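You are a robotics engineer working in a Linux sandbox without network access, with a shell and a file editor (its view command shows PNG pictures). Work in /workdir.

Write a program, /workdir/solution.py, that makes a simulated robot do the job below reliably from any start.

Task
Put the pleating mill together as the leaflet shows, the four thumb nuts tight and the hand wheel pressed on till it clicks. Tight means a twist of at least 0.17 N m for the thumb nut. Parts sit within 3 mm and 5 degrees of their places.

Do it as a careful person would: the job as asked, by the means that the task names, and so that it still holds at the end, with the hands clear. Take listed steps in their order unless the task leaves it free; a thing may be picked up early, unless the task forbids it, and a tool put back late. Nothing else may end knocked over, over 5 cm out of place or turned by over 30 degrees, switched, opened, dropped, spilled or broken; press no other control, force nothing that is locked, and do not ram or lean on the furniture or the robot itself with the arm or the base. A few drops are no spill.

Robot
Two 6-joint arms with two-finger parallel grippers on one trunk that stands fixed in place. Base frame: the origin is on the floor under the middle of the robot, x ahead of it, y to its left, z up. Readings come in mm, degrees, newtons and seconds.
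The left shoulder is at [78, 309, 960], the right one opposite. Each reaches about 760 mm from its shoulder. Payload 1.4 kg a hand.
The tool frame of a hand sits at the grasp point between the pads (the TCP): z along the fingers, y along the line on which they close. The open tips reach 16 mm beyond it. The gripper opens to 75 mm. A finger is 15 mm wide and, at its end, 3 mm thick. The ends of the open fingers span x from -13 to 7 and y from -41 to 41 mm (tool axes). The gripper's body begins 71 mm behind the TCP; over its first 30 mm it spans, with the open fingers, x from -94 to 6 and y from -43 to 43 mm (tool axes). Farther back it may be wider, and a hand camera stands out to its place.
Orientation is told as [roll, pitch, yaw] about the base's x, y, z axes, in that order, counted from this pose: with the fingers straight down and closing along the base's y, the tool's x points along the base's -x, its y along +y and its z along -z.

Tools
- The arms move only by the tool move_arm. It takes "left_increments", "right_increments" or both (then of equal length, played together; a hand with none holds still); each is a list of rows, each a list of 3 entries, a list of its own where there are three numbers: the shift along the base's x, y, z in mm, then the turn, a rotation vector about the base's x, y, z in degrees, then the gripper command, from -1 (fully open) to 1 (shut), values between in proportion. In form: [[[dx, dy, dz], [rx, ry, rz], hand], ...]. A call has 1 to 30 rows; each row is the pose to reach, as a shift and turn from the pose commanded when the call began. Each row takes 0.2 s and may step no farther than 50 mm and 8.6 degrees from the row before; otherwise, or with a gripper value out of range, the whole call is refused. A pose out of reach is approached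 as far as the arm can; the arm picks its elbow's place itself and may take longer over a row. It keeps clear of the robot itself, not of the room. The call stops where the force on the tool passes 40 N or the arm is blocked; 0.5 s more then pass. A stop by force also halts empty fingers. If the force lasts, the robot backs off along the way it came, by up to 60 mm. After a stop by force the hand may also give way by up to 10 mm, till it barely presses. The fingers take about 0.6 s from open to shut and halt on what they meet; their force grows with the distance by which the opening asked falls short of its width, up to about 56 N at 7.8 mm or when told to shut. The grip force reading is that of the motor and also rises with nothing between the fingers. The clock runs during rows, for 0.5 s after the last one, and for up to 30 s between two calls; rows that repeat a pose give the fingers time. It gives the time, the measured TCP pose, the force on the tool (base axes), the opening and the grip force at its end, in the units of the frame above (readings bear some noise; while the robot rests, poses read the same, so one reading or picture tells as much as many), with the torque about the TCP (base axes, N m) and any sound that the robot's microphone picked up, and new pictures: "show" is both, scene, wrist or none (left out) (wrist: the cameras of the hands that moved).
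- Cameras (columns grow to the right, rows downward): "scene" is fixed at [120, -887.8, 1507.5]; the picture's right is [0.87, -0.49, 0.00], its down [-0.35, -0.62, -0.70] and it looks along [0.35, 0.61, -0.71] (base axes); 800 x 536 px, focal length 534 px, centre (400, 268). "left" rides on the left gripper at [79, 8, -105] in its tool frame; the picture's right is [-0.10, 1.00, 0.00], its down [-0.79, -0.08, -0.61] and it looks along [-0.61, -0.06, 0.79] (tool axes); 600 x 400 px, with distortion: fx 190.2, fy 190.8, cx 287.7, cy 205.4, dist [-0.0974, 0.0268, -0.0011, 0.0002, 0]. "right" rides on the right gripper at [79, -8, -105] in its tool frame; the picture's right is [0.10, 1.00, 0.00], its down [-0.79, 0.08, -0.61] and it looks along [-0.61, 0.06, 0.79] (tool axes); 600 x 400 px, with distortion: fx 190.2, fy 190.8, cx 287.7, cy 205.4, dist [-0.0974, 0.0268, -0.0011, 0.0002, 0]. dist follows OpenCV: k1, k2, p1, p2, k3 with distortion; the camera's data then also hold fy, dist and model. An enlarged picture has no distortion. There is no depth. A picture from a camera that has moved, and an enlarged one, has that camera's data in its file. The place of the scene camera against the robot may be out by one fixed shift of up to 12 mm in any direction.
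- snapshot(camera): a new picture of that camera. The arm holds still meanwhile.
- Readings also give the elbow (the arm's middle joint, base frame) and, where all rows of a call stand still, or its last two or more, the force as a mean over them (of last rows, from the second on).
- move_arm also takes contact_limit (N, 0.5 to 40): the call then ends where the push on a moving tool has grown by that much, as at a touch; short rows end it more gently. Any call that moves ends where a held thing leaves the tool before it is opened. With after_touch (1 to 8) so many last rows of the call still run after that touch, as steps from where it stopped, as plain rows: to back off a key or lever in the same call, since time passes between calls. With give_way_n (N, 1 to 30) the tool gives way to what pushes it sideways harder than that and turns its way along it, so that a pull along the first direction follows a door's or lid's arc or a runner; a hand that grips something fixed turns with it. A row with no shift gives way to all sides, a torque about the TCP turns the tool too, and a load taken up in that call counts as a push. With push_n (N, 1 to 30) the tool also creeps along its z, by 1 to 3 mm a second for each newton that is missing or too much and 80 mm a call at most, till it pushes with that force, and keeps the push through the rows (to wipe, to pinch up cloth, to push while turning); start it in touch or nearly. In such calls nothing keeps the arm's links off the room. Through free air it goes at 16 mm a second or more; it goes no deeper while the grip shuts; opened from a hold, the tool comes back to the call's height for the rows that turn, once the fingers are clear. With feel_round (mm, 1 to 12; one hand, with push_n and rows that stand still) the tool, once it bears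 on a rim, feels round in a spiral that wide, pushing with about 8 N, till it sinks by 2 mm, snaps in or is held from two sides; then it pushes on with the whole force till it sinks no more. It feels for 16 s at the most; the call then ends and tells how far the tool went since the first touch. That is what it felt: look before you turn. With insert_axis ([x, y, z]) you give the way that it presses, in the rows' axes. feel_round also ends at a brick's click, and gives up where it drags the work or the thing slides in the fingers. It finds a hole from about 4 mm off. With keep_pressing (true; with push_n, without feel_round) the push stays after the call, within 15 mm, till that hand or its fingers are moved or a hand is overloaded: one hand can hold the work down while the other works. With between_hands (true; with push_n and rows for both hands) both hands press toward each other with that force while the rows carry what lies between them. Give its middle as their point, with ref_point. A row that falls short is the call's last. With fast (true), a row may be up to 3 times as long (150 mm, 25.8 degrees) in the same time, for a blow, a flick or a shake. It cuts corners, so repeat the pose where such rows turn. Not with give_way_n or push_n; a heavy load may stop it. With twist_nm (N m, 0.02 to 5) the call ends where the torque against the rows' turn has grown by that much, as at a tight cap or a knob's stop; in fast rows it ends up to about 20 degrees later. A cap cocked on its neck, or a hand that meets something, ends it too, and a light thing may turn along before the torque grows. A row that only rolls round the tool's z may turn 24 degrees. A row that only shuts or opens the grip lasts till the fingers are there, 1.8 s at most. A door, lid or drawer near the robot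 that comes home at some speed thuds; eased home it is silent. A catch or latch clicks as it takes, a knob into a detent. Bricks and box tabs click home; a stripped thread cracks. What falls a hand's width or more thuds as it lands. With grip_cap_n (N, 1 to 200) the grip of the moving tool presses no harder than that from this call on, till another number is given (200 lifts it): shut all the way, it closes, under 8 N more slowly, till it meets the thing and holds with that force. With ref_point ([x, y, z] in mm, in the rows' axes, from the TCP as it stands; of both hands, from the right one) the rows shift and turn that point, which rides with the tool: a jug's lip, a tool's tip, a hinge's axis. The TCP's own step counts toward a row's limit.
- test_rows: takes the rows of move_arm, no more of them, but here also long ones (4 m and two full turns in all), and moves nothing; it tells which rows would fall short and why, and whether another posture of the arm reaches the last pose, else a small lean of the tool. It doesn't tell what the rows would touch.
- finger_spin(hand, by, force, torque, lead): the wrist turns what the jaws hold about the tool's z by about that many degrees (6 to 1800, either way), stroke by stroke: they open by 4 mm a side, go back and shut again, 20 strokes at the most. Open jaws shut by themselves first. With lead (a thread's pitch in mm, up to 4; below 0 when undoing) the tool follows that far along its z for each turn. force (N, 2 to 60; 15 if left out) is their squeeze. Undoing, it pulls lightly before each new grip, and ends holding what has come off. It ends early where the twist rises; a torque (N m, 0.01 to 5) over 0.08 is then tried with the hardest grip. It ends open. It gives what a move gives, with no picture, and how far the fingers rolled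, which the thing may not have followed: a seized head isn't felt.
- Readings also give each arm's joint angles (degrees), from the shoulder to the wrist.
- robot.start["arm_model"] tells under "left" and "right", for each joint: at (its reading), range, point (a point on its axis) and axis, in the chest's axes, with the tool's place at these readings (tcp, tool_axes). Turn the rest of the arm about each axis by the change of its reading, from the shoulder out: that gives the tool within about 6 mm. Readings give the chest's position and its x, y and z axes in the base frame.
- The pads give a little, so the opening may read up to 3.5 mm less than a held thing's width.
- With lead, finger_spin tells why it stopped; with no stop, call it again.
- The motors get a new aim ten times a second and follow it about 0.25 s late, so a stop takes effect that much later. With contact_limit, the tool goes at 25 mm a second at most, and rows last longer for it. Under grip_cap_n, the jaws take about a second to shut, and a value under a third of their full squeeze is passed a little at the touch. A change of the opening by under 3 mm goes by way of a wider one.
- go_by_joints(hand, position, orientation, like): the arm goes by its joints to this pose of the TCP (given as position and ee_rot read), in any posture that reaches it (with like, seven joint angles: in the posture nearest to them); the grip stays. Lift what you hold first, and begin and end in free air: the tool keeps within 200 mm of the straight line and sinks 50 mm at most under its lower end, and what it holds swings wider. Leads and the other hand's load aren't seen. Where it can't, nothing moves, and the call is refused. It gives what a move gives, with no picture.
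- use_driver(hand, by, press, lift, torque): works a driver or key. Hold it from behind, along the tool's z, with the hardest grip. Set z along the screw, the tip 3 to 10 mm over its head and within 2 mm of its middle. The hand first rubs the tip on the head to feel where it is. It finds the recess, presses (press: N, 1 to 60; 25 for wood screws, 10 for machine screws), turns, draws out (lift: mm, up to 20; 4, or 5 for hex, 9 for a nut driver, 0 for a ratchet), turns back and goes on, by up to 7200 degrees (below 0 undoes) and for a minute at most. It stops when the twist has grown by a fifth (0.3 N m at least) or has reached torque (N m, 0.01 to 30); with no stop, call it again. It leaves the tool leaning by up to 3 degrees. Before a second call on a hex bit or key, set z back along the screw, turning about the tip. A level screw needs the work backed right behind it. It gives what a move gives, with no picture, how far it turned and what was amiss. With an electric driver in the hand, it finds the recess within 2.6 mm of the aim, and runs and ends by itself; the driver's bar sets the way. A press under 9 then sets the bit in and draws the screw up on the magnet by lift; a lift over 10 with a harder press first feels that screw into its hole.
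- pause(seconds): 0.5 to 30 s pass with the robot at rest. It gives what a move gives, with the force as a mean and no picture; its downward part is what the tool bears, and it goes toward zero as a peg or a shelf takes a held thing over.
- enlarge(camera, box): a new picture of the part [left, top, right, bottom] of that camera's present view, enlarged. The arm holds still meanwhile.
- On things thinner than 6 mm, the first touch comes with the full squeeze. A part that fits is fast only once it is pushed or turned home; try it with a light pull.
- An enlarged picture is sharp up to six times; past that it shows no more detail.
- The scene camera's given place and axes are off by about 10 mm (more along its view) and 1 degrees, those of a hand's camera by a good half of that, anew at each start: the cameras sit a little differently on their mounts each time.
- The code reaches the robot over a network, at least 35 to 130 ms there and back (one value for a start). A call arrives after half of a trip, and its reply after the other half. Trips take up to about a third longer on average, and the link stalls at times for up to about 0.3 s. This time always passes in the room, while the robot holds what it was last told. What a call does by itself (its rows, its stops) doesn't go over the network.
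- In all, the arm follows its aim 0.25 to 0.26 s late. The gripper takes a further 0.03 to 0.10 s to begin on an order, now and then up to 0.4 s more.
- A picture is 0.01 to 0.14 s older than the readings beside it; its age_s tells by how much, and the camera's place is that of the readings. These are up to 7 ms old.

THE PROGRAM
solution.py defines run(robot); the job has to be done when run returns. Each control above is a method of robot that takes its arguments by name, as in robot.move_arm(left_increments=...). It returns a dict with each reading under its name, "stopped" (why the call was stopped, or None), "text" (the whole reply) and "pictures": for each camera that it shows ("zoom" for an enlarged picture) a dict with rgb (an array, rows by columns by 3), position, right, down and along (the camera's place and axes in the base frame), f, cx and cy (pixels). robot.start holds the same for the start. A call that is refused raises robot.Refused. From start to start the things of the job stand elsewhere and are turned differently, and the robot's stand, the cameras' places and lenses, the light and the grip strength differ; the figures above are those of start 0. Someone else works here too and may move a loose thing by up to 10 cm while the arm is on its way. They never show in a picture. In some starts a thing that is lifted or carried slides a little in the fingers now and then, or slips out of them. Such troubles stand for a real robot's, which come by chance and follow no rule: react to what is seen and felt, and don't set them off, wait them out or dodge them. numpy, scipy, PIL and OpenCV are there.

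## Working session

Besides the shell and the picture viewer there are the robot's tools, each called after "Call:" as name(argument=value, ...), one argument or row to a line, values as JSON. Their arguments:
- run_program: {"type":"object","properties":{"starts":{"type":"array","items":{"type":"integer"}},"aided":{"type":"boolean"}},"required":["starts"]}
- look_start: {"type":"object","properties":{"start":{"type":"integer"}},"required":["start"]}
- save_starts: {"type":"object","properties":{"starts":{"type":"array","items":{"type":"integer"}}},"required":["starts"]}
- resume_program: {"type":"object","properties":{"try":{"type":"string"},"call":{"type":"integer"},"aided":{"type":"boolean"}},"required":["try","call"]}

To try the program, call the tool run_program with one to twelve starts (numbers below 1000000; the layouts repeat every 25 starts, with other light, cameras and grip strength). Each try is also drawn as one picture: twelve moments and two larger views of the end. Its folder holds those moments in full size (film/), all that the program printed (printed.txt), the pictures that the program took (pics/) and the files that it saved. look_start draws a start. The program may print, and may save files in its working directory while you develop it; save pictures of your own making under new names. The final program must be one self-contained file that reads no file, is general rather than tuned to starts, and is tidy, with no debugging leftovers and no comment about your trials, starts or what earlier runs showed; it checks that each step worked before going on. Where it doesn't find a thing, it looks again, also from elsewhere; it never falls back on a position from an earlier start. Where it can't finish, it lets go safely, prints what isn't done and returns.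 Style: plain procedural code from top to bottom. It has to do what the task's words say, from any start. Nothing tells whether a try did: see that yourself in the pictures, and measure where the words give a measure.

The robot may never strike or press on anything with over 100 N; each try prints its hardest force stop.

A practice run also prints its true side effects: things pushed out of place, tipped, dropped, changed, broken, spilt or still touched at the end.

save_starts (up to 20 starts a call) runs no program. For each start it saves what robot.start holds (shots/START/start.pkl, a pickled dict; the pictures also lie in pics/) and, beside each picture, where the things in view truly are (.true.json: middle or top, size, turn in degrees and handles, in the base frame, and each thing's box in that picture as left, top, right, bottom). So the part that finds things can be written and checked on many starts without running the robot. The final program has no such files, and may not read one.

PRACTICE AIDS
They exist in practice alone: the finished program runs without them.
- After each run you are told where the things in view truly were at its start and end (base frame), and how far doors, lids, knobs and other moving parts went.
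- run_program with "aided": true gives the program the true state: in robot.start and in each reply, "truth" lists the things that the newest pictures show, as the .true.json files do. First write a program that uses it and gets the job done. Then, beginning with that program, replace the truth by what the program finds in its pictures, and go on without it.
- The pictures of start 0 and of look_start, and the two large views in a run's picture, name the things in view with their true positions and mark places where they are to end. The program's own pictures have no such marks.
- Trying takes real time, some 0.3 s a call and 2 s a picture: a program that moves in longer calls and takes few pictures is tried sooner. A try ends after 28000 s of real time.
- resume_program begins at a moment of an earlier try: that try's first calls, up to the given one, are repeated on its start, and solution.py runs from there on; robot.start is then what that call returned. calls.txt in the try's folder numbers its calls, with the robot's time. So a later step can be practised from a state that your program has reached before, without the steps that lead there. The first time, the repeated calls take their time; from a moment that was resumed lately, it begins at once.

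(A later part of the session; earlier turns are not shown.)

```bash
cd /workdir && cat src/h_planning.py
```

```text
# ---------------------------------------------------------------- keeping clear of things

MAP_CORNER, MAP_SIZE = np.array([120, -850]), np.array([760, 1450])
MARGINS = (1.5, 3, 5, 8, 12)
CRUISE = TABLE + 72
ROBOT_STAND = box_corners([100, -430, 0], [160, 430, 862])


def surface_points(hulls, gap):
    points = []
    for corners in hulls:
        for a, b, c in corners[ConvexHull(corners).simplices]:
            n = int(3 * max(norm(b - a), norm(c - a), norm(c - b)) / gap) + 1
            shares = grid(np.arange(n + 1), np.arange(n + 1)) / n
            points.append(a + shares[shares.sum(1) < 1.001] @ [b - a, c - a])
    points = np.vstack([np.vstack(hulls)] + points)
    return points[np.unique(np.floor(points / gap), axis=0, return_index=True)[1]]


def hand_points(hand, opening):
    """Points all over the hand in the tool's frame; the fourth number picks the margin that each one needs."""
    if 'skin' not in arms[hand]:
        hulls = FINGERS[1]['hulls']
        finger = np.vstack([hulls[0], surface_points(hulls[:1], 4), surface_points(hulls[1:], 7)])
        palm = np.vstack([PALMS[hand]['corners'], surface_points(PALMS[hand]['hulls'], 9)])
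        arms[hand]['skin'] = np.c_[finger, finger[:, 2] < -22], palm[palm[:, 2] > -140]
    finger, palm = arms[hand]['skin']
    finger = finger + [0, opening / 2, 0, 0]
    return np.vstack([finger, finger * [1, -1, 1, 1], np.c_[palm, np.full(len(palm), 2)]])


def load_points(hand):
    """The same for the hand as it is now, with what it holds."""
    points, held = hand_points(hand, opening_of(hand)), arms[hand]['held']
    if held is not None:
        part = apply(held['grip'], surface_points(SHAPES[held['kind']]['hulls'], 6))
        points = np.vstack([points, np.c_[part, np.zeros(len(part))]])
    return points


def height_maps(things):
    """For each margin, how high a point has to be over each place to keep that far from the things."""
    ground = np.zeros(MAP_SIZE, np.float32)
    hulls = [ROBOT_STAND] + [apply(T, corners) for shape, T in solids(things) for corners in shape['hulls']]
    for points in sorted(hulls, key=lambda points: points[:, 2].max()):
        cells = np.round((points[:, :2] - MAP_CORNER)[:, ::-1] * 8).astype(np.int32)
        cv2.fillConvexPoly(ground, cv2.convexHull(cells), float(points[:, 2].max()), shift=3)
    discs = [cv2.getStructuringElement(cv2.MORPH_ELLIPSE, (2 * int(margin) + 1,) * 2) for margin in MARGINS]
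    return np.array([cv2.dilate(ground, disc) + margin for disc, margin in zip(discs, MARGINS)])


def table_map():
    """Where the table is sure to be: amid the things that stand on it."""
    table, points = np.zeros(MAP_SIZE, np.uint8), np.vstack([corners_of(thing) for thing in job['things']])
    cv2.fillConvexPoly(table, cv2.convexHull(np.int32(points[:, :2] - MAP_CORNER)[:, ::-1].copy()), 1)
    return cv2.dilate(table, np.ones((17, 17)))


def headroom(poses, points, maps, levels=(0,), floor=TABLE + 2.4):
    """For each level of margins and each pose, how far the points could sink; below 0 they are too near to something."""
    poses, rooms = np.float32(poses).reshape(-1, 4, 4), []
    xyz, classes = np.float32(np.c_[points[:, :3], np.ones(len(points))].T), points[:, 3].astype(np.int32)
    for first in range(0, max(len(poses), 1), 300):
        x, y, z = (poses[first:first + 300, axis] @ xyz for axis in range(3))
        cells = (np.clip(x - MAP_CORNER[0] + 0.5, 0, MAP_SIZE[0] - 1).astype(np.int32) * MAP_SIZE[1]
                 + np.clip(y - MAP_CORNER[1] + 0.5, 0, MAP_SIZE[1] - 1).astype(np.int32))
        over_floor = (z - floor - 1.5 * classes).min(1)
        rooms.append([np.minimum((z - maps.ravel()[cells + np.minimum(classes + level, 4) * MAP_SIZE.prod()]).min(1), over_floor)
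                      for level in levels])
    return np.concatenate(rooms, 1)


def raised(hand, T, height):
    """The pose T that much higher, tilted outward if the arm would not reach it otherwise."""
    wanted, angle = min(room_to_move(hand, T), 12), np.radians(bearing(hand, T[:3, 3]))
    poses = np.array([pose(T[:3, 3] + [0, 0, height], turn([tilt * np.sin(angle), -tilt * np.cos(angle), 0]) @ T[:3, :3])
                      for tilt in range(20)])
    return poses[np.argmax(np.minimum(room_to_move(hand, poses), wanted))]


def swing(hand, A, B):
    """Rows from A to B along which each joint turns evenly."""
    a, b = joints_for(hand, A)[0], joints_for(hand, B)[0]
    way = [chain(hand, a + (b - a) * share)[0] for share in np.linspace(0, 1, 13)]
    count = int(12 * np.max(np.divide([distance(*pair) for pair in zip(way[:-1], way[1:])], [44, 7.8]))) + 1
    return [chain(hand, a + (b - a) * share)[0] for share in eased(count, 4 if count > 2 else 2)]


def travel(hand, goal, opening=None):
    """Goes up, over everything and down to the goal; the other arm gets out of the way first."""
    other = HANDS[hand == 'right']
    if not arms[other].get('parked', True):
        park(other)
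    arms[hand].update(parked=False, told=None)
    start, maps = tool_pose(hand), height_maps(others_than())
    opening = arms[hand]['opening'] if opening is None else opening
    points = np.vstack([load_points(hand), hand_points(hand, opening)])
    floor = CRUISE if distance(start, goal)[0] > 70 else TABLE + 15
    lifts = np.maximum(-headroom([start, goal], points, maps, (3,), floor)[0], 0)
    for _ in range(12):
        A, B = raised(hand, start, lifts[0]), raised(hand, goal, lifts[1])
        over = swing(hand, A, B)
        rooms = headroom(over, points, maps, (3,), floor - 12)[0]
        if rooms.min() > -1:
            break
        share = (rooms.argmin() + 0.5) / len(over)
        lifts += (3 - rooms.min()) * np.minimum(2 * np.array([1 - share, share]), 1)
    up = straight(start, A) if lifts[0] > 1 else []
    down = straight(B, goal) if lifts[1] > 1 else []
    return follow(hand, up + over + down, [arms[hand]['opening']] * len(up) + [opening] * len(over + down))


def park(hand):
    travel(hand, pose([330, 400 * SIDE[hand], 960], tool_turn(10 * SIDE[hand], 5)))
    arms[hand]['parked'] = True


# ---------------------------------------------------------------- choosing grasps
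# A part is gripped by one of its boxes: middle, half sizes, and the axes along which the fingers may close.
# A box without depth stands for the side of a cylinder.

GRIP_BOXES = {
    'cheek': [((x, 0, 29), (13.8, 9, 29), 'yz') for x in (-21.2, 21.2)] + [((x, 0, 52), (13.8, 9, 6), 'x') for x in (-21.2, 21.2)],
    'steel roller': [((0, 0, 0), (12.7, 30, 0), 'x')],
    'brass roller': [((0, 0, 0), (12.7, 30, 0), 'x')],
    'feed block': [((0, 0, 18), (27.8, 29, 18), 'xyz')],
    'side guide': [((0, 0, 8), (23, 6, 8), 'xyz')],
    'tray': [((0, 0, 11), (20.5, 27.5, 10.5), 'y'), ((0, 0, 11), (25, 23, 10.5), 'x'), ((23.7, 0, 11), (1.3, 21, 10.5), 'x')],
    'pressure bar': [((0, 0, 6), (35, 9, 6), 'xyz')],
    'spring': [((0, 0, 10), (0, 7.5, 10), 'y'), ((0, 0, 10), (5, 5, 10), 'z')],
    'top plate': [((0, 0, 14), (0, 7.5, 10), 'y')],
    'thumb nut': [((0, 0, 10.5), (0, 11.6, 5.5), 'y'), ((0, 0, 8), (5, 5, 8), 'z')],
    'hand wheel': [((0, 0, 0), (20.3, 9, 0), 'x'), ((0, 0, 0), (14, 9, 14), 'y')],
}
HALF_TURNS = [np.eye(4), pose(R=rz(180))]
ROLLS = [pose(R=ry(angle)) for angle in span(36, 6)]
SPINS = [pose(R=rz(angle)) for angle in range(0, 360, 10)]
SYMMETRIES = {'spring': SPINS, 'thumb nut': SPINS, 'steel roller': ROLLS, 'brass roller': [A @ B for A in HALF_TURNS for B in ROLLS],
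              'hand wheel': [pose(R=ry(angle)) for angle in range(0, 360, 6)]}
ENTRIES = {  # heights over its seat: where a part first meets the mill, where it may be let go, where it is safely guided
    'cheek': (102, 0, 20), 'steel roller': (39, 15, 20), 'brass roller': (16, 7.5, 11), 'feed block': (46, 5, 15), 'side guide': (10, 0, 5),
    'tray': (6, 0, 0), 'pressure bar': (44, 0, 15), 'spring': (32, 0, 22), 'top plate': (12, 0, 5), 'thumb nut': (8.3, 0, 0),
    'hand wheel': (11, 0, 0)}
GRASPS = {}


def penetrates(shape, points, depth=0.0):
    """For each set of points, whether one of them lies in the shape."""
    result = np.zeros(len(points), bool)
    low, high = shape['corners'].min(0) - 2, shape['corners'].max(0) + 2
    row, column = np.nonzero(np.all((points > low) & (points < high), -1))
    for planes in shape['solids']:
        result[row[(points[row, column] @ planes[:, :3].T + planes[:, 3]).max(1) < -depth]] = True
    return result


def box_grasps(middle, half, axis, up):
    """Tool poses that close on the box along this axis from above, and what speaks against each."""
    y = np.eye(3)[axis]
    frame = pose(middle, np.c_[np.cross(y, up), y, up])
    a, width, b = np.abs(frame[:3, :3].T @ half) * [1, 2, 1]
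    face = grid(np.linspace(-a, a, int(a) + 1), [0], np.linspace(-b, b, int(b * (1 if a else 2)) + 1))
    choices = grid(span(a + 3, 6 if a > 8 else 3), np.arange(max(-b - 9, b - 26) + 1.5, b - 3, 2.5), span(48, 4), [0, 180])
    poses = np.array([pose([u, 0, w], tool_turn(0, tilt) @ rz(flip)) @ pose([0, 0, -16]) for u, w, tilt, flip in choices])
    x, _, z = np.einsum('nji,npj->inp', poses[:, :3, :3], face - poses[:, None, :3, 3])
    touch = (x > -7.5) & (x < 6) & (np.abs(z) < 16)
    count = np.maximum(touch.sum(1), 1)
    mid_x, mid_z = (x * touch).sum(1) / count, (z * touch).sum(1) / count
    spread = np.sqrt((touch * ((x - mid_x[:, None]) ** 2 + (z - mid_z[:, None]) ** 2)).sum(1) / count)
    depth = np.minimum(16 - mid_z, 1.3 * np.minimum(6 - mid_x, mid_x + 7.5))
    keep = (spread > 1.6) & (depth > 2.4) & (choices[:, 2] * np.cos(np.radians(choices[:, 3])) > -38)
    return frame @ poses[keep], np.full(keep.sum(), width), 10 / spread[keep] + 14 / depth[keep] + max(width - 60, 0) / 2 + 1.5 * (axis == 0 and 0 < b < 10)


def grasps_of(kind, up=UPRIGHT):
    """All grasps on a part whose axis up points upward, as tool poses in its frame, widths and costs."""
    key, shape = (kind, up), SHAPES[kind]
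    if key not in GRASPS:
        found = [box_grasps(middle, np.array(half), 'xyz'.index(axis), np.array(up, float))
                 for middle, half, axes in GRIP_BOXES[kind] for axis in axes if not up['xyz'.index(axis)]]
        poses, widths, costs = (np.concatenate(column) for column in zip(*found))
        if kind == 'top plate':
            poses, widths, costs = np.concatenate([spin @ poses for spin in SPINS[:18]]), np.tile(widths, 18), np.tile(costs, 18)
        lever = poses[:, :3, 3] + 8 * poses[:, :3, 2] - shape['corners'].mean(0)
        costs = costs + 0.04 * norm(np.cross(lever, up))
        lowest = ((poses[:, :3, :3] @ FINGERS[1]['hulls'][0].T + poses[:, :3, 3:]).transpose(0, 2, 1) @ up).min(1)
        costs[lowest < (shape['corners'] @ up).min() + 2.5] = np.inf
        keep = np.zeros(len(poses), bool)
        for width in np.unique(widths):
            points, rows = hand_points('right', width + 3.5), np.flatnonzero((widths == width) & np.isfinite(costs))
            points = np.c_[points[points[:, 2] > -75, :3], np.ones(np.sum(points[:, 2] > -75))]
            for some in np.array_split(rows, len(rows) // 500 + 1):
                keep[some] = ~penetrates(shape, (poses[some, :3] @ points.T).transpose(0, 2, 1), -1.2)
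        GRASPS[key] = poses[keep], widths[keep], costs[keep]
    return GRASPS[key]


def tilt_of(T):
    return np.degrees(np.arccos(np.clip(-T[..., 2, 2], -1, 1)))


def reach_costs(hand, poses, rise=0.0):
    """What speaks against each tool pose as far as the arm goes; with rise it has to move well there and that much higher."""
    room = room_to_move(hand, poses)
    if rise:
        room = np.minimum(room, room_to_move(hand, poses + pose([0, 0, rise]) - np.eye(4))) - 4
    tilt = tilt_of(poses)
    cost = 0.025 * tilt + (0.01 if rise else 0.004) * np.maximum(tilt - 26, 0) ** 2 + 0.008 * np.maximum(26 - room, 0) ** 2
    return np.where((room >= 0) & (tilt < 56), cost + 1.5 * np.abs(poses[..., 2, 1]), np.inf)


def crowding_costs(hand, poses, widths, maps, gaps):
    """What speaks against each tool pose as far as the things around go, and the opening that suits there."""
    costs, openings = np.full(len(poses), np.inf), np.zeros(len(poses))
    for width in np.unique(widths):
        for gap, penalty in gaps:
            rows, opening = np.flatnonzero((widths == width) & (costs > penalty)), min(width + 2 * gap, FULL_OPENING)
            free = headroom(poses[rows], hand_points(hand, opening), maps, (0, 1, 2)) >= 0
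            cost = penalty + np.array([np.inf, 3, 1, 0])[free.sum(0)]
            openings[rows] = np.where(cost < costs[rows], opening, openings[rows])
            costs[rows] = np.minimum(cost, costs[rows])
    return costs, openings


def best_grasp(hand, grasps, sites, limit=np.inf):
    """The cheapest grasp that works at every site. A site offers several part poses, each at a cost of its own.

    Gives the cost, the grasp, its width, and for each site the number of the pose, the tool's pose and its opening."""
    poses, widths, costs = grasps
    tools = [site['tools'] if 'tools' in site else np.array(site['poses'])[:, None] @ poses for site in sites]
    tables = [reach_costs(hand, tool, site['rise']) + site['costs'] for tool, site in zip(tools, sites)]
    for T in sites[0].get('shunned', ()):
        tables[0] += 4 * (norm((tools[0] - T)[..., :3, 3]) + 50 * norm((tools[0] - T)[..., :3, 2]) < 16)
    openings = [np.full(table.shape, np.nan) for table in tables]
    while True:
        choices, totals = [table.argmin(0) for table in tables], costs + sum(table.min(0) for table in tables)
        order = np.argsort(totals)[:150]
        order = order[totals[order] < limit]
        if not len(order):
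            return None
        k = order[0]
        if not any(np.isnan(opening[choice[k], k]) for opening, choice in zip(openings, choices)):
            return {'cost': totals[k], 'hand': hand, 'grasp': poses[k], 'width': widths[k], 'choices': [choice[k] for choice in choices],
                    'tools': [tool[choice[k], k] for tool, choice in zip(tools, choices)],
                    'openings': [opening[choice[k], k] for opening, choice in zip(openings, choices)]}
        for site, tool, table, opening, choice in zip(sites, tools, tables, openings, choices):
            some = order[np.isnan(opening[choice[order], order]) & np.isfinite(sum(table.min(0)[order] for table in tables))]
            extra, opening[choice[some], some] = crowding_costs(hand, tool[choice[some], some], widths[some], site['maps'], site['gaps'])
            table[choice[some], some] += extra


def cheapest(plans):
    return min([plan for plan in plans if plan], key=lambda plan: plan['cost'], default=None)


def pick_site(thing):
    poses = [thing['T'] @ same for same in SYMMETRIES.get(thing['kind'], HALF_TURNS)]
    return {'poses': poses, 'costs': 0, 'rise': 0, 'maps': height_maps(others_than(thing)), 'gaps': ((10, 0), (5, 1)),
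            'shunned': thing.get('shunned', [])}


def runs_back(good):
    """For each entry of a ring, how many good ones follow it backward without a gap, itself counted."""
    return np.cumprod([np.roll(good, k, 0) for k in range(len(good))], 0).sum(0)


def seat_site(hand, kind, seat):
    """The places in which a part may be let go: its seat, or above it for parts that find the last of the way by themselves.

    The tray goes in with its front edge first. A nut is best put on so that a long clockwise stroke can follow,
    and the wheel with the camera facing it."""
    entry, drop, _ = ENTRIES[kind]
    places = [(shifted(seat, [0, 0, height]), 0.3 * height) for height in np.arange(0, drop + 1, 2.5)]
    if kind == 'tray':
        places = [(seat @ pose([-25, 0, 0], ry(-pitch)) @ pose([25, 0, 0]), 0.03 * (pitch - 13) ** 2) for pitch in range(10, 26, 3)]
    sames = SYMMETRIES.get(kind, HALF_TURNS)
    poses = np.array([job['mill'] @ place @ same for place, _ in places for same in sames])
    costs = np.repeat([cost for _, cost in places], len(sames))[:, None]
    if kind == 'thumb nut':
        strokes = runs_back(room_to_move(hand, poses[:, None] @ grasps_of(kind)[0]) > 8)
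        costs = np.where(strokes > 4, 60 / np.maximum(strokes, 1) + 200 / np.maximum(strokes.max(0), 1) - 13, np.inf)
    if kind == 'hand wheel':
        costs = costs + 30 * (grasps_of(kind)[0][:, 1, 0] > -0.3) - 8
    return {'poses': poses, 'costs': costs, 'rise': entry + 10, 'maps': height_maps(others_than()), 'gaps': ((4, 0), (2.5, 0.7)),
            'parts': [(place, same) for place, _ in places for same in sames]}


def free_places(thing, hands):
    """Open places on the table that the hands reach with ease."""
    radius = norm(SHAPES[thing['kind']]['corners'][:, :2]).max()
    room = cv2.distanceTransform(np.uint8(height_maps(others_than(thing))[0] < TABLE) & job['table'], cv2.DIST_L2, 5)
    places = grid(np.arange(315 + radius, 600, 8), np.arange(-560, 300, 8.0))
    room = room[tuple((places - MAP_CORNER).astype(int).T)] - radius
    far = np.max([norm(places - arm_axis(hand)[:2]) for hand in hands], 0)
    merit, chosen = np.where(room > 10, np.minimum(room, 50) - 0.3 * np.maximum(np.abs(far - 420) - 50, 0), -np.inf), []
    while len(chosen) < 5 and np.isfinite(merit.max()):
        chosen.append(places[merit.argmax()])
        merit[norm(places - chosen[-1]) < 45] = -np.inf
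    return chosen


def table_site(thing, hands, up):
    """Free places on which the part could lie with this axis up."""
    poses = [pose([x, y, TABLE], rz(yaw)) @ rest_pose(thing['kind'], up) for x, y in free_places(thing, hands) for yaw in range(0, 360, 15)]
    return dict(pick_site(thing), shunned=[], poses=np.reshape(poses, (-1, 4, 4)), gaps=((6, 0), (3, 1)))


def stage_site(thing, hand, then):
    """Places to put the part down, each at the cost of taking it up from there with the grasp of the plan then."""
    site = table_site(thing, {hand, then['hand']}, then['up'])
    tools = site['poses'] @ then['grasp']
    crowding = crowding_costs(then['hand'], tools, np.full(len(tools), then['width']), site['maps'], pick_site(thing)['gaps'])[0]
    period = (KINDS[thing['kind']][2] or 15) // 15 if then['up'] == UPRIGHT else 24
    costs = (reach_costs(then['hand'], tools) + crowding).reshape(-1, 24 // period, period)
    costs = np.repeat(costs.min(1, keepdims=True), 24 // period, 1).ravel()
    return dict(site, poses=site['poses'][np.isfinite(costs)], costs=costs[np.isfinite(costs), None])


def askew_site(thing, grasps):
    """Picks in which the pads meet the part at a slant and turn it their way as they close."""
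    site = pick_site(thing)
    tools = (np.array(site['poses'])[:, None] @ grasps[0])[:, None]
    slants = grid(span(45, 15) if KINDS[thing['kind']][2] else [0], span(20, 10))
    pads, level = tools[..., :3, 3] + 8 * tools[..., :3, 2], np.cross(tools[..., :3, 1], [0, 0, 1])
    turns = slants[:, 0, None, None] * np.array([0, 0, 1]) + slants[:, 1, None, None] * level
    R = Rotation.from_rotvec(turns.reshape(-1, 3), degrees=True).as_matrix().reshape(*turns.shape, 3) @ tools[..., :3, :3]
    tools = np.repeat(tools, len(slants), 1)
    tools[..., :3, :3], tools[..., :3, 3] = R, pads - 8 * R[..., 2]
    return dict(site, tools=tools.reshape(-1, *tools.shape[2:]), costs=np.tile(2 + np.abs(slants) @ [0.04, 0.12], len(tools))[:, None],
                maps=height_maps(others_than()), gaps=((11, 0), (18, 0.2), (28, 0.4), (6, 1)))


def grasps_between(kind, up, other_up):
    """The grasps that come from above in both ways of lying."""
    grasps = grasps_of(kind, up)
    return [column[grasps[0][:, :3, 2] @ other_up < -0.55] for column in grasps]


def relay_plan(hand, thing, then, limit, askew):
    """Brings the part to where the grasp of the plan then can take it."""
    up = up_of(thing['T'])
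    grasps = grasps_between(thing['kind'], up, then['up'])
    if norm(thing['T'][:2, 3] - arm_axis(hand)[:2]) > 740:
        return None
    if askew:
        grasps = [column[(grasps[0][:, :3, 2] @ up > -0.94) & (grasps[0][:, :3, 0] @ up < 0)] for column in grasps]
    site = askew_site(thing, grasps) if askew else pick_site(thing)
    tools = site['tools'] if askew else np.array(site['poses'])[:, None] @ grasps[0]
    keep, stage = np.isfinite(reach_costs(hand, tools).min(0)), stage_site(thing, hand, then)
    if not keep.any() or not len(stage['poses']):
        return None
    return best_grasp(hand, [column[keep] for column in grasps], [dict(site, tools=tools[:, keep]), stage], limit)


def best_relay(things, then, best):
    """The plan best, or a cheaper one that brings one of the things to where the plan then can begin."""
    for askew, least in ((False, 5), (True, 10)):
        for thing in things:
            for hand in HANDS:
                extra = then['cost'] - 2 + 6 * thing.get('relays', 0)
                limit = (best['cost'] if best else np.inf) - extra
                plan = relay_plan(hand, thing, then, limit, askew) if limit > least else None
                if plan:
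                    best = dict(plan, cost=plan['cost'] + extra, thing=thing, askew=askew)
    return best


def righting_plans(thing, final):
    """For each side on which the part can lie, the best way to stand it upright from a good place."""
    for up in FALLEN.get(thing['kind'], ()):
        grasps = grasps_between(thing['kind'], up, UPRIGHT)
        sites = {hand: [table_site(thing, {hand}, up), stage_site(thing, hand, final)] for hand in HANDS}
        plan = cheapest(best_grasp(hand, grasps, sites[hand]) for hand in HANDS if len(sites[hand][1]['poses']))
        if plan:
            yield dict(plan, up=up)


def plan_step(kind, seat):
    """The best way to get a part of this kind toward its seat: straight there, or first to a better place on the table."""
    sites = {hand: seat_site(hand, kind, seat) for hand in HANDS}
    final = cheapest(best_grasp(hand, grasps_of(kind), [sites[hand]]) for hand in HANDS)
    if final is None:
        return None
    best, final['up'] = None, UPRIGHT
    things = sorted(things_of(kind, 'loose'), key=lambda thing: norm(thing['T'][:2, 3] - arm_axis(final['hand'])[:2]))
    for thing in things:
        for hand in HANDS if up_of(thing['T']) == UPRIGHT else ():
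            plan = best_grasp(hand, grasps_of(kind), [pick_site(thing), sites[hand]], best['cost'] if best else np.inf)
            if plan:
                place, same = sites[hand]['parts'][plan['choices'][1]]
                best = dict(plan, thing=thing, place=place, same=same)
    best = best_relay(things, final, best)
    fallen = [thing for thing in things if up_of(thing['T']) != UPRIGHT]
    for then in righting_plans(fallen[0], final) if fallen and not best else ():
        best = best_relay(fallen, then, best)
    return best


def rake_plans(hand, thing):
    """Ways to draw a part nearer with the closed finger tips, one for each direction that is free."""
    corners, tips = corners_of(thing), FINGERS[1]['hulls'][0] * [[[1, 1, 1]], [[1, -1, 1]]]
    middle, points = corners.mean(0), hand_points(hand, 0)
    aim, skin = bearing(hand, middle), surface_points([apply(thing['T'], hull) for hull in SHAPES[thing['kind']]['hulls']], 4)
    around, beside = height_maps(others_than()), height_maps(others_than(thing))
    hands = np.array([pose(R=rz(aim + swing) @ ry(-tilt) @ rz(roll) @ DOWN) @ pose([0, 0, -16])
                      for swing, tilt, roll in grid(span(40, 20), np.arange(16, 56, 4), span(120, 15))])
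    hands[:, 2, 3] += corners[:, 2].min() + 4.5 - (hands[:, 2, :3] @ tips.reshape(-1, 3).T + hands[:, 2, 3:]).min(1)
    for course in span(75, 15):
        way = rz(aim + course) @ [-1, 0, 0]
        free = headroom([pose(length * way) for length in range(5, 75, 5)], np.c_[skin, np.ones(len(skin))], beside, floor=0)[0] >= 0
        length = 5 * np.cumprod(free).sum() - 5
        behind = np.max(-(skin - middle)[norm(np.cross(skin - middle, way)[:, 2:]) < 9] @ way, initial=0)
        starts = np.concatenate([hands + pose(np.r_[middle[:2], 0] - (behind + gap) * way) - np.eye(4) for gap in range(6, 40, 4)])
        path = np.array([starts + pose(share * (length + 8) * way) - np.eye(4) for share in np.linspace(0, 1, 5)])
        costs = reach_costs(hand, starts) + reach_costs(hand, path[-1]) / 2 - 0.3 * length * np.cos(np.radians(course))
        rows = np.argsort(costs)[:1500]
        rows = rows[np.isfinite(costs[rows]) & (length > 15)]
        rows = rows[headroom(starts[rows], points, around, (1,))[0] >= 0]
        rows = rows[(headroom(path[1:, rows], points, beside, (1,))[0].reshape(4, -1) >= 0).all(0)]
        if len(rows):
            yield {'cost': costs[rows[0]], 'hand': hand, 'thing': thing, 'tools': path[[0, -1], rows[0]], 'shift': length * way}
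```

```bash
cd /workdir && cat src/g_finding.py src/j_fastening.py dev/hooks.py
```

```text
# ---------------------------------------------------------------- finding the parts
# A thing has a kind, a pose T and a state: loose, held, placed or fixed.

KINDS = {  # how many, colour, after how many degrees it looks the same again
    'rack': (1, 'wood', 360),
    'top plate': (1, 'red', 180),
    'spring': (4, 'blue', 0),
    'side guide': (2, 'green', 180),
    'pressure bar': (2, 'gold', 180),
    'feed block': (1, 'wood', 180),
    'tray': (1, 'white', 180),
    'thumb nut': (4, 'black', 0),
    'cheek': (2, 'grey', 180),
    'steel roller': (1, 'grey', 360),
    'brass roller': (1, 'gold', 180),
    'hand wheel': (1, 'black', 360),
}
ON_RACK = {'steel roller': (0, 0, 23), 'brass roller': (57.5, 0, 25), 'hand wheel': (-62, 0, 26.5)}
UPRIGHT = (0, 0, 1)
FALLEN = {  # the axes that may point up once a part has fallen over
    'cheek': [(0, 1, 0), (1, 0, 0), (0, 0, -1)], 'feed block': [(0, 1, 0), (1, 0, 0)], 'side guide': [(0, 1, 0)], 'pressure bar': [(0, 1, 0)],
    'tray': [(0, 1, 0), (1, 0, 0), (0, 0, -1)], 'spring': [(1, 0, 0)], 'thumb nut': [(1, 0, 0), (0, 0, -1)], 'hand wheel': [(0, -1, 0), (0, 1, 0)]}
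SURVEY = [('right', 490, -150, 24), ('right', 490, -440, 24), ('right', 400, -460, 10), ('right', 400, -130, 10),
          ('left', 400, 200, 10), ('left', 490, 150, 24), ('left', 490, 340, 24), ('left', 350, 330, 3), ('left', 350, 40, 3),
          ('right', 350, -290, 3), ('right', 540, -300, 32), ('right', 470, -580, 20), ('left', 520, 60, 32)]


def up_of(T):
    """The axis of a part that points up."""
    return tuple(int(share) for share in np.round(T[2, :3] / np.abs(T[2, :3]).max() / 1.999))


def rest_pose(kind, up):
    """The pose of a part that lies on the plane z = 0 with this axis up, its middle over the origin."""
    R = rx(180) if up[2] < 0 else turn(90 * np.cross(up, UPRIGHT))
    corners = SHAPES[kind]['corners'] @ R.T
    return pose(-np.r_[(corners.min(0) + corners.max(0))[:2] / 2, corners[:, 2].min()], R)


def solids(things):
    return [(SHAPES[thing['kind']], thing['T']) for thing in things]


def corners_of(thing):
    return apply(thing['T'], SHAPES[thing['kind']]['corners'])


def things_of(kind, *states):
    return [thing for thing in job['things'] if thing['kind'] == kind and (not states or thing['state'] in states)]


def others_than(*things):
    return [other for other in job['things'] if other['state'] != 'held' and all(other is not thing for thing in things)]


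def missing_kinds():
    return [kind for kind in KINDS if len(things_of(kind)) < KINDS[kind][0]]


def silhouette(view, things, grow=0):
    mask = np.zeros(view['rgb'].shape[:2], np.uint8)
    for shape, T in things:
        for corners in shape['hulls']:
            points = apply(T, corners)
            if np.all((points - view['T'][:3, 3]) @ view['T'][:3, 2] > 10):
                cv2.fillConvexPoly(mask, cv2.convexHull(np.round(project(view, points) * 8).astype(np.int32)), 1, shift=3)
    return (cv2.dilate(mask, np.ones((2 * grow + 1,) * 2)) if grow else mask) > 0


def pixels_per_mm(view, p):
    return view['f'] / norm(p - view['T'][:3, 3])


def busy_mask(view):
    """Where there are edges, as opposed to the bare table."""
    return np.clip(2.5 * cv2.blur(edge_strength(view)[0].max(0).clip(0), (5, 5)), 0, 1)


def likeness(view, kind, T, others):
    """How well the colours bear out that a part of this kind is at T: it fills its outline and ends there."""
    colour, part = KINDS[kind][1], [(SHAPES[kind], T)]
    mask, grow = colour_mask(view, colour), int(3 * pixels_per_mm(view, T[:3, 3])) + 2
    inside = silhouette(view, part) & ~silhouette(view, view['hand'] + [other for other in others if other[0] is not SHAPES['rack']], 2)
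    around = silhouette(view, part, 2 * grow) & ~silhouette(view, part, grow)
    cover = mask[inside].mean() if inside.sum() > 30 else 0.6
    stray = (busy_mask(view) if colour == 'grey' else mask) * ~silhouette(view, view['hand'] + others, 2 * grow)
    spill = stray[around].mean() if around.any() else 0
    return min(cover / 0.6, 1) * (1 - spill)


def share_in_sight(view, shape, T, others):
    facing = ~hidden(view['T'][:3, 3], outline(view, shape['edges'], T)[0], [(shape, T)])
    return len(seen_edges(view, shape, T, others)) / max(facing.sum(), 1)


def spread_on_table(T, aside, around):
    """The stiffness of a fit that lets a part slide and turn on the table, but hardly rise or tip."""
    R = np.kron(np.eye(2), T[:3, :3])
    return R.T @ np.diag(1 / np.square([aside, aside, 1, 0.3, 0.3, around])) @ R


def search(view, kind, T, reach, yaws, others):
    """The best pose of a part that is shifted along the table from T and turned by one of the yaws, and a score from 0 to 1."""
    shape, step = SHAPES[kind], max(reach / 7, 1.5)
    others = [other for other in others if norm(other[1][:2, 3] - T[:2, 3]) < 250]
    slack = int(np.clip(0.8 * step * pixels_per_mm(view, T[:3, 3]), 2, 7))
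    poses = [pose(T[:3, 3], rz(yaw) @ T[:3, :3]) for yaw in yaws]
    T, _ = best_match(view, shape, poses, grid(span(reach, step), span(reach, step), [0]), others, slack)
    reaches = np.maximum(np.array([2.5, 2, 1.5, 1, 0.7, 0.5, 0.3]) * slack, 2)
    T = fit_shape([view], shape, T, spread_on_table(T, 6, 8 if len(yaws) > 1 else 0.1), others, reaches)[0]
    share = edge_support(view, shape, T, others)
    job['why'] = (share, share_in_sight(view, shape, T, others), likeness(view, kind, T, others))  # dev
    return T, share * min(share_in_sight(view, shape, T, others) / 0.6, 1) * likeness(view, kind, T, others)


def search_near(view, kind, T, others, reach=8):
    return search(view, kind, T, reach, span(reach, 4) if KINDS[kind][2] or lean_of(T) > 20 else [0], others)


def places_of(view, kind, fallen):
    """Where else the view has the colour of this kind. A part that has fallen may also lie on the base or the rack."""
    count, colour, _ = KINDS[kind]
    size = np.ptp(SHAPES[kind]['corners'], axis=0)
    grounds = things_of('base') * (colour != 'red') + things_of('rack') * (colour != 'wood') if fallen else []
    mask = colour_mask(view, colour) * ~silhouette(view, view['hand'] + solids(others_than(*grounds)), 4)
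    places = peaks_on_plane(view, mask * (busy_mask(view) if colour == 'grey' else 1), TABLE + 0.6 * size[2], size.max() / 2, 0.12, 30)
    places = [p for p in places if 280 < p[0] < 770 and -700 < p[1] < 500][:count + (7 if colour == 'grey' else 2)]
    for p in places:
        p[2] = TABLE
        for ground in grounds:
            low, high = np.sort(apply(inv(ground['T']), [p]) - SHAPES[ground['kind']]['hulls'][0], 0)[[0, -1]]
            p[2] += (high - low)[2] * np.all(low[:2] * high[:2] < 0)
    return places


def search_rests(view, kind, p, fallen):
    """The best pose and score of a part that stands near p or, if it may have fallen, lies there in any way."""
    others, reach = solids(others_than()), 6 + np.ptp(SHAPES[kind]['corners'], axis=0).max() / 5
    found = [search(view, kind, shifted(rest_pose(kind, up), p), reach, np.arange(0, max(KINDS[kind][2], 1) if up == UPRIGHT else 360, 10.0), others)
             for up in [UPRIGHT] + FALLEN.get(kind, []) * fallen]
    return max(found, key=lambda one: one[1] + 0.02 * (up_of(one[0]) == UPRIGHT))


def look_at(hand, kind, T, around=14):
    corners = apply(T, SHAPES[kind]['corners'])
    return look(hand, box_corners(corners.min(0) - [around, around, 0], corners.max(0) + [around, around, 0]))


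def is_taken(T):
    return any(norm(thing['T'][:3, 3] - T[:3, 3]) < 14 for thing in others_than())


def confirm(hand, kind, T, fallen):
    """Takes a closer look at a candidate, and adds it to the things if it holds up."""
    view, corners = look_at(hand, kind, T, 28), apply(T, SHAPES[kind]['corners'])
    found = [search_near(view, kind, T, solids(others_than()), 5)]
    if fallen:
        found.append(search_rests(view, kind, np.r_[corners.mean(0)[:2], corners[:, 2].min()], fallen))
    T, score = max(found, key=lambda one: one[1])
    say('confirm', kind, T[:3, 3], up_of(T), yaw_of(T), score, np.array(job['why']))  # dev
    if score < 0.31 or is_taken(T):
        return
    job['things'].append({'kind': kind, 'T': T, 'state': 'fixed' if kind == 'rack' else 'loose'})
    for name, p in ON_RACK.items() if kind == 'rack' else ():
        if name in missing_kinds() and (not fallen or search_near(view, name, T @ pose(p), solids(others_than()))[1] > 0.25):
            job['things'].append({'kind': name, 'T': T @ pose(p), 'state': 'loose'})


def find_in_view(hand, fallen):
    view = look_wide(hand)
    for kind in KINDS:
        if kind in missing_kinds() and (fallen or kind not in ON_RACK):
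            found = [search_rests(view, kind, p, fallen) for p in places_of(view, kind, fallen)]
            for T, score in sorted(found, key=lambda one: -one[1]):
                if score > 0.18 and kind in missing_kinds() and not is_taken(T):
                    say('candidate', kind, T[:3, 3], score)  # dev
                    confirm(hand, kind, T, fallen)


def survey(fallen, near=None):
    """Looks over the table till every part is found, first where one was last known to be."""
    stops = [(hand, pose([x, y, 985], tool_turn(0, tilt))) for hand, x, y, tilt in SURVEY]
    if near is not None:
        hand = min(HANDS, key=lambda hand: norm(arm_axis(hand)[:2] - near[:2]))
        poses = viewpoints(hand, np.r_[near[:2], TABLE], (290, 340, 400), (0, 12, 24, 36, 48))
        stops.sort(key=lambda stop: norm(apply(stop[1], [-40, 0, 240])[:2] - near[:2]))
        stops = [(hand, T) for T in poses[np.argsort(tilt_of(poses) + 0.2 * poses[:, 2, 3] + 20 * poses[:, 0, 0])[:1]]] + stops
    for hand, T in stops:
        if missing_kinds():
            travel(hand, T, FULL_OPENING)
            wait(0.5)
            find_in_view(hand, fallen)
# ---------------------------------------------------------------- the nuts and the wheel
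# The arms do not reach every post with the fingers upright, so the leaning hand swings round the nut's axis.

NUT_TRAVEL, NUT_PITCH, NUT_OPENING, TIGHT = 6.2, 1.25, 37.0, 0.17


def stroke_of(hand, nut, grasp):
    """The longest stroke that the hand can make round the nut: the grasp in its middle, and how far it goes to either side."""
    tools = np.array([nut @ pose(R=rz(yaw)) @ grasp for yaw in range(0, 360, 4)])
    clear = headroom(tools - pose([0, 0, NUT_TRAVEL]) + np.eye(4), hand_points(hand, NUT_OPENING), height_maps(others_than()))[0] > -2
    strokes = runs_back(clear & (room_to_move(hand, tools) > 8))
    half = 2.0 * (strokes.max() - 1)
    return pose(R=rz(4 * strokes.argmax() - half)) @ grasp, half


def swing_round(hand, nut, grasp, yaw, pace=7.8, sink=0, **options):
    """Swings the hand round the nut's axis till the grasp is turned by yaw."""
    start = yaw_of(aimed_pose(hand) @ inv(grasp))
    path = [shifted(nut, [0, 0, -sink]) @ pose(R=rz(start + (yaw - start) * share)) @ grasp
            for share in eased(int(abs(yaw - start) / pace) + 1, 3 if pace < 8 else 4)]
    return follow(hand, path, fast=pace > 8, **options)


def start_nut(hand, seat):
    """Sets the held nut on the tip of its post and gives it a first stroke. Gives the mill's pose as it appears, or None."""
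    held = arms[hand]['held']
    tip = shifted(seat, [0, 0, NUT_TRAVEL])
    mill = approach(hand, shifted(tip, [0, 0, 12]))
    for attempt in range(8):
        mill = line_up(hand, shifted(tip, [0, 0, 5]), mill) if mill is not None and grip_will_do(hand, tip) else None
        if mill is None:
            return None
        lower(hand, mill @ tip, -4.5, 2.2)
        mill = sight(hand, mill)
        if mill is None:
            return None
        miss = offset(mill @ tip, tool_pose(hand) @ held['grip'])
        say('ON', miss)  # dev
        if norm(miss[:2]) < 1.3 and miss[2] < 1.5 and norm(miss[3:5]) < 4:
            nut = pose((mill @ tip)[:3, 3])
            grasp, half = stroke_of(hand, nut, inv(nut) @ mill @ tip @ inv(held['grip']))
            swing_round(hand, nut, grasp, -half, sink=5, trust=0)
            follow(hand, [nut @ pose(R=rz(-half)) @ grasp] * 2)
            return mill
    return None


def screw_down(hand, thing, seat, grasp, mill):
    """Turns the nut stroke by stroke till it is down and, gripped anew, stands up to twice the twist that counts as tight."""
    nut, height, unseen, firm = pose((mill @ seat)[:3, 3]), NUT_TRAVEL, 0, False
    grasp, half = stroke_of(hand, shifted(nut, [0, 0, height]), grasp)
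    advance = NUT_PITCH * half / 180
    say('stroke', half)  # dev
    for stroke in range(int((NUT_TRAVEL + 4) / max(advance, 0.15))):
        set_opening(hand, NUT_OPENING)
        arms[hand]['told'] = None
        swing_round(hand, shifted(nut, [0, 0, height]), grasp, half, 15)
        if stroke < 2 or stroke % 4 == 1 or unseen or firm:
            mill, miss, share = place_in_mill(hand, thing, mill)
            unseen = (unseen + 1) * (share < 0.18)
            nut, height = pose((mill @ seat)[:3, 3]), height if unseen else miss[2]
        if unseen > 1:
            return False
        place = shifted(nut, [0, 0, height]) @ pose(R=rz(half)) @ grasp
        say('ready', offset(place, tool_pose(hand)))  # dev
        follow(hand, [place] * 2, trust=0)
        set_opening(hand, 12)
        pace = 3 if firm else 7.8 if stroke < 2 or height < advance + 0.5 else 15
        stopped = swing_round(hand, shifted(nut, [0, 0, height]), grasp, -half, pace, sink=2, trust=0, twist_nm=2 * TIGHT)
        turned = half - yaw_of(tool_pose(hand) @ inv(grasp))
        say('turned', height, turned, job['reply'][hand + '_wrist_torque'], job['reply'][hand + '_grasp_force'], opening_of(hand))  # dev
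        height -= NUT_PITCH * turned / 360
        if firm and stopped and turned < 20 and height < 1.5:
            return True
        firm = bool(stopped)
    return False


def put_nut_on(hand, seat, grasp):
    """Starts the held nut on its post and screws it down."""
    thing = arms[hand]['held']
    mill = start_nut(hand, seat)
    if mill is None:
        return False
    arms[hand]['held'] = None
    tight = screw_down(hand, thing, seat, grasp, mill)
    let_go(hand, NUT_OPENING, 'loose')
    _, miss, share = place_in_mill(hand, thing, mill)
    thing.update(T=job['mill'] @ shifted(seat, [0, 0, miss[2]]), state='placed' if tight or miss[2] < NUT_TRAVEL - 1 else 'loose')
    if not tight and share < 0.18:
        forget(thing)
    return tight


def push_wheel(hand, wheel, force, lean):
    """Pushes the held wheel along its axis while leaning it a little."""
    grip = arms[hand]['held']['grip']
    if follow(hand, [pose(wheel[:3, 3], turn(lean) @ wheel[:3, :3]) @ inv(grip)] * 3, trust=0, load=(-force * wheel[:3, 1], grip[:3, 3])):
        arms[hand]['load'] = NO_LOAD


def press_wheel_on(hand, seat, opening):
    """Slides the held wheel onto the stub and presses, harder and then rocking it, till it clicks."""
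    held, entry, out = arms[hand]['held'], ENTRIES['hand wheel'][0], -job['mill'][:3, 1]
    mill = approach(hand, shifted(seat, [0, -entry - 12, 7]))
    for x, z in ([0, 0], [0, 0], [0, 1.2], [0, -1.2], [1.2, 0], [-1.2, 0], [0, 2.2], [0, -2.2]):
        mill = line_up(hand, shifted(seat, [x, -entry - 4, z]), mill, out) if mill is not None and grip_will_do(hand, seat) else None
        if mill is None:
            break
        move(hand, [shifted(aimed_pose(hand), -out * (entry + 4))], 2.2, trust=0)
        mill = sight(hand, mill)
        if mill is None:
            break
        miss = offset(mill @ seat, tool_pose(hand) @ held['grip'])
        say('WHEEL', miss, job['reply'][hand + '_force'])  # dev
        if miss[1] < 3 - entry or norm(miss[::2]) > 3:
            continue
        wheel, job['heard'] = shifted(tool_pose(hand) @ held['grip'], out * miss[1]), ''
        leans = [angle * np.array(axis) for angle in (3, 6) for axis in ([1, 0, 0], [0, 0, 1], [-1, 0, 0], [0, 0, -1])]
        for force, lean in [(force, np.zeros(3)) for force in (3, 5, 7, 9)] + [(force, lean) for force in (9, 12) for lean in leans]:
            push_wheel(hand, wheel, force, lean)
            clicked = 'snap' in job['heard'] or 'click' in job['heard']
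            say('press', force, lean, offset(mill @ seat, tool_pose(hand) @ held['grip']), job['reply'][hand + '_force'], job['heard'])  # dev
            if clicked:
                break
        push_wheel(hand, wheel, norm(arms[hand]['load'][0]) / 2, np.zeros(3))
        push_wheel(hand, wheel, 0, np.zeros(3))
        if clicked:
            let_go(hand, opening, 'held')
            place_in_mill(hand, held, mill)  # dev
            held.update(T=job['mill'] @ seat, state='placed')
            return 'pop' not in job['heard']
    move(hand, [shifted(tool_pose(hand), out * (entry + 8))], 4)
    return False


# ---- development hooks
import pickle, time, traceback, copy, base64, zlib
np.set_printoptions(precision=2, suppress=True, linewidth=200)
LOG = {'views': [], 'states': {}, 'calls': []}
_T0 = time.time()
_SAY = open('say.txt', 'w')
def say(*a):
    print('%4.0f c%d v%d' % (job['reply']['t'], len(LOG['calls']) + LOG.get('first', 0), len(LOG['views'])), *[('%.2f' % x if isinstance(x, (float, np.floating)) else x) for x in a], file=_SAY, flush=True)
def _slim(x):
    if isinstance(x, dict): return {k: _slim(v) for k, v in x.items() if k not in ('robot', 'last', 'pictures', 'tone', 'hsv', 'strength', 'hand', 'text', 'truth', 'arm_model') and not (k == 'rgb' and 'dist' not in x)}
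    if isinstance(x, list): return [_slim(v) for v in x]
    return copy.deepcopy(x)
def mark(name):
    n = len(LOG['calls']) + LOG.get('first', 0)
    slim = {h: dict({k: v for k, v in a.items() if k != 'skin'}, lens=dict(a['lens'], rgb=np.zeros((400, 600, 0), 'u1'))) for h, a in arms.items()}
    LOG['states'][n] = (name, pickle.dumps((slim, {k: (_slim(v) if k == 'reply' else v) for k, v in job.items() if k not in ('robot', 'last')})))
    say('MARK', name)
    pickle.dump(LOG, open('log.pkl', 'wb'))
class _Robot:
    def __init__(self, robot):
        self._r, self.start, self.Refused = robot, robot.start, robot.Refused
    def __getattr__(self, name):
        def call(**k):
            reply = getattr(self._r, name)(**k)
            LOG['calls'].append((name, dict(k), _slim(reply), reply.get('text')))
            if name != 'enlarge' and (reply.get('stopped') or reply.get('heard')): say('!!', name, reply.get('stopped'), reply.get('heard'))
            return reply
        return call
_enlarged = enlarged
def enlarged(hand, box):
    v = _enlarged(hand, box)
    m = {k: v[k] for k in ('T', 'f', 'cx', 'cy', 'by', 'joints', 'opening', 'tool')}
    m.update(t=job['reply']['t'], n=len(LOG['views']), truth=job['last'].get('truth'), drift=v['drift'], things=copy.deepcopy(job.get('things', [])), held=copy.deepcopy(arms[hand]['held']), mill=job.get('mill'), fits=[])
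    LOG['views'].append(m); v['n'] = m['n']
    return v
_fit_shape = fit_shape
def fit_shape(views, shape, T, *a, **k):
    r = _fit_shape(views, shape, T, *a, **k)
    name = [n for n, s in SHAPES.items() if s is shape]
    for v in views:
        if name and 'n' in v: LOG['views'][v['n']]['fits'].append((name[0], r[0], r[1], T))
    return r
_run = run
def run(robot):
    robot = _Robot(robot)
    try:
        if 'RESUME' in globals():
            a, j = pickle.loads(zlib.decompress(base64.b64decode(RESUME[1])))
            arms.update(a); job.update(j); job['robot'] = robot; LOG['first'] = RESUME[0]
            resumed()
        else:
            _run(robot)
    except Exception:
        traceback.print_exc(); traceback.print_exc(file=_SAY)
    LOG.update(arms=arms, job={k: v for k, v in job.items() if k not in ('robot', 'reply', 'last')})
    pickle.dump(LOG, open('log.pkl', 'wb'))
    print('wall %.0f cpu %.0f views %d' % (time.time() - _T0, time.process_time(), len(LOG['views'])))
    _SAY.close()
```

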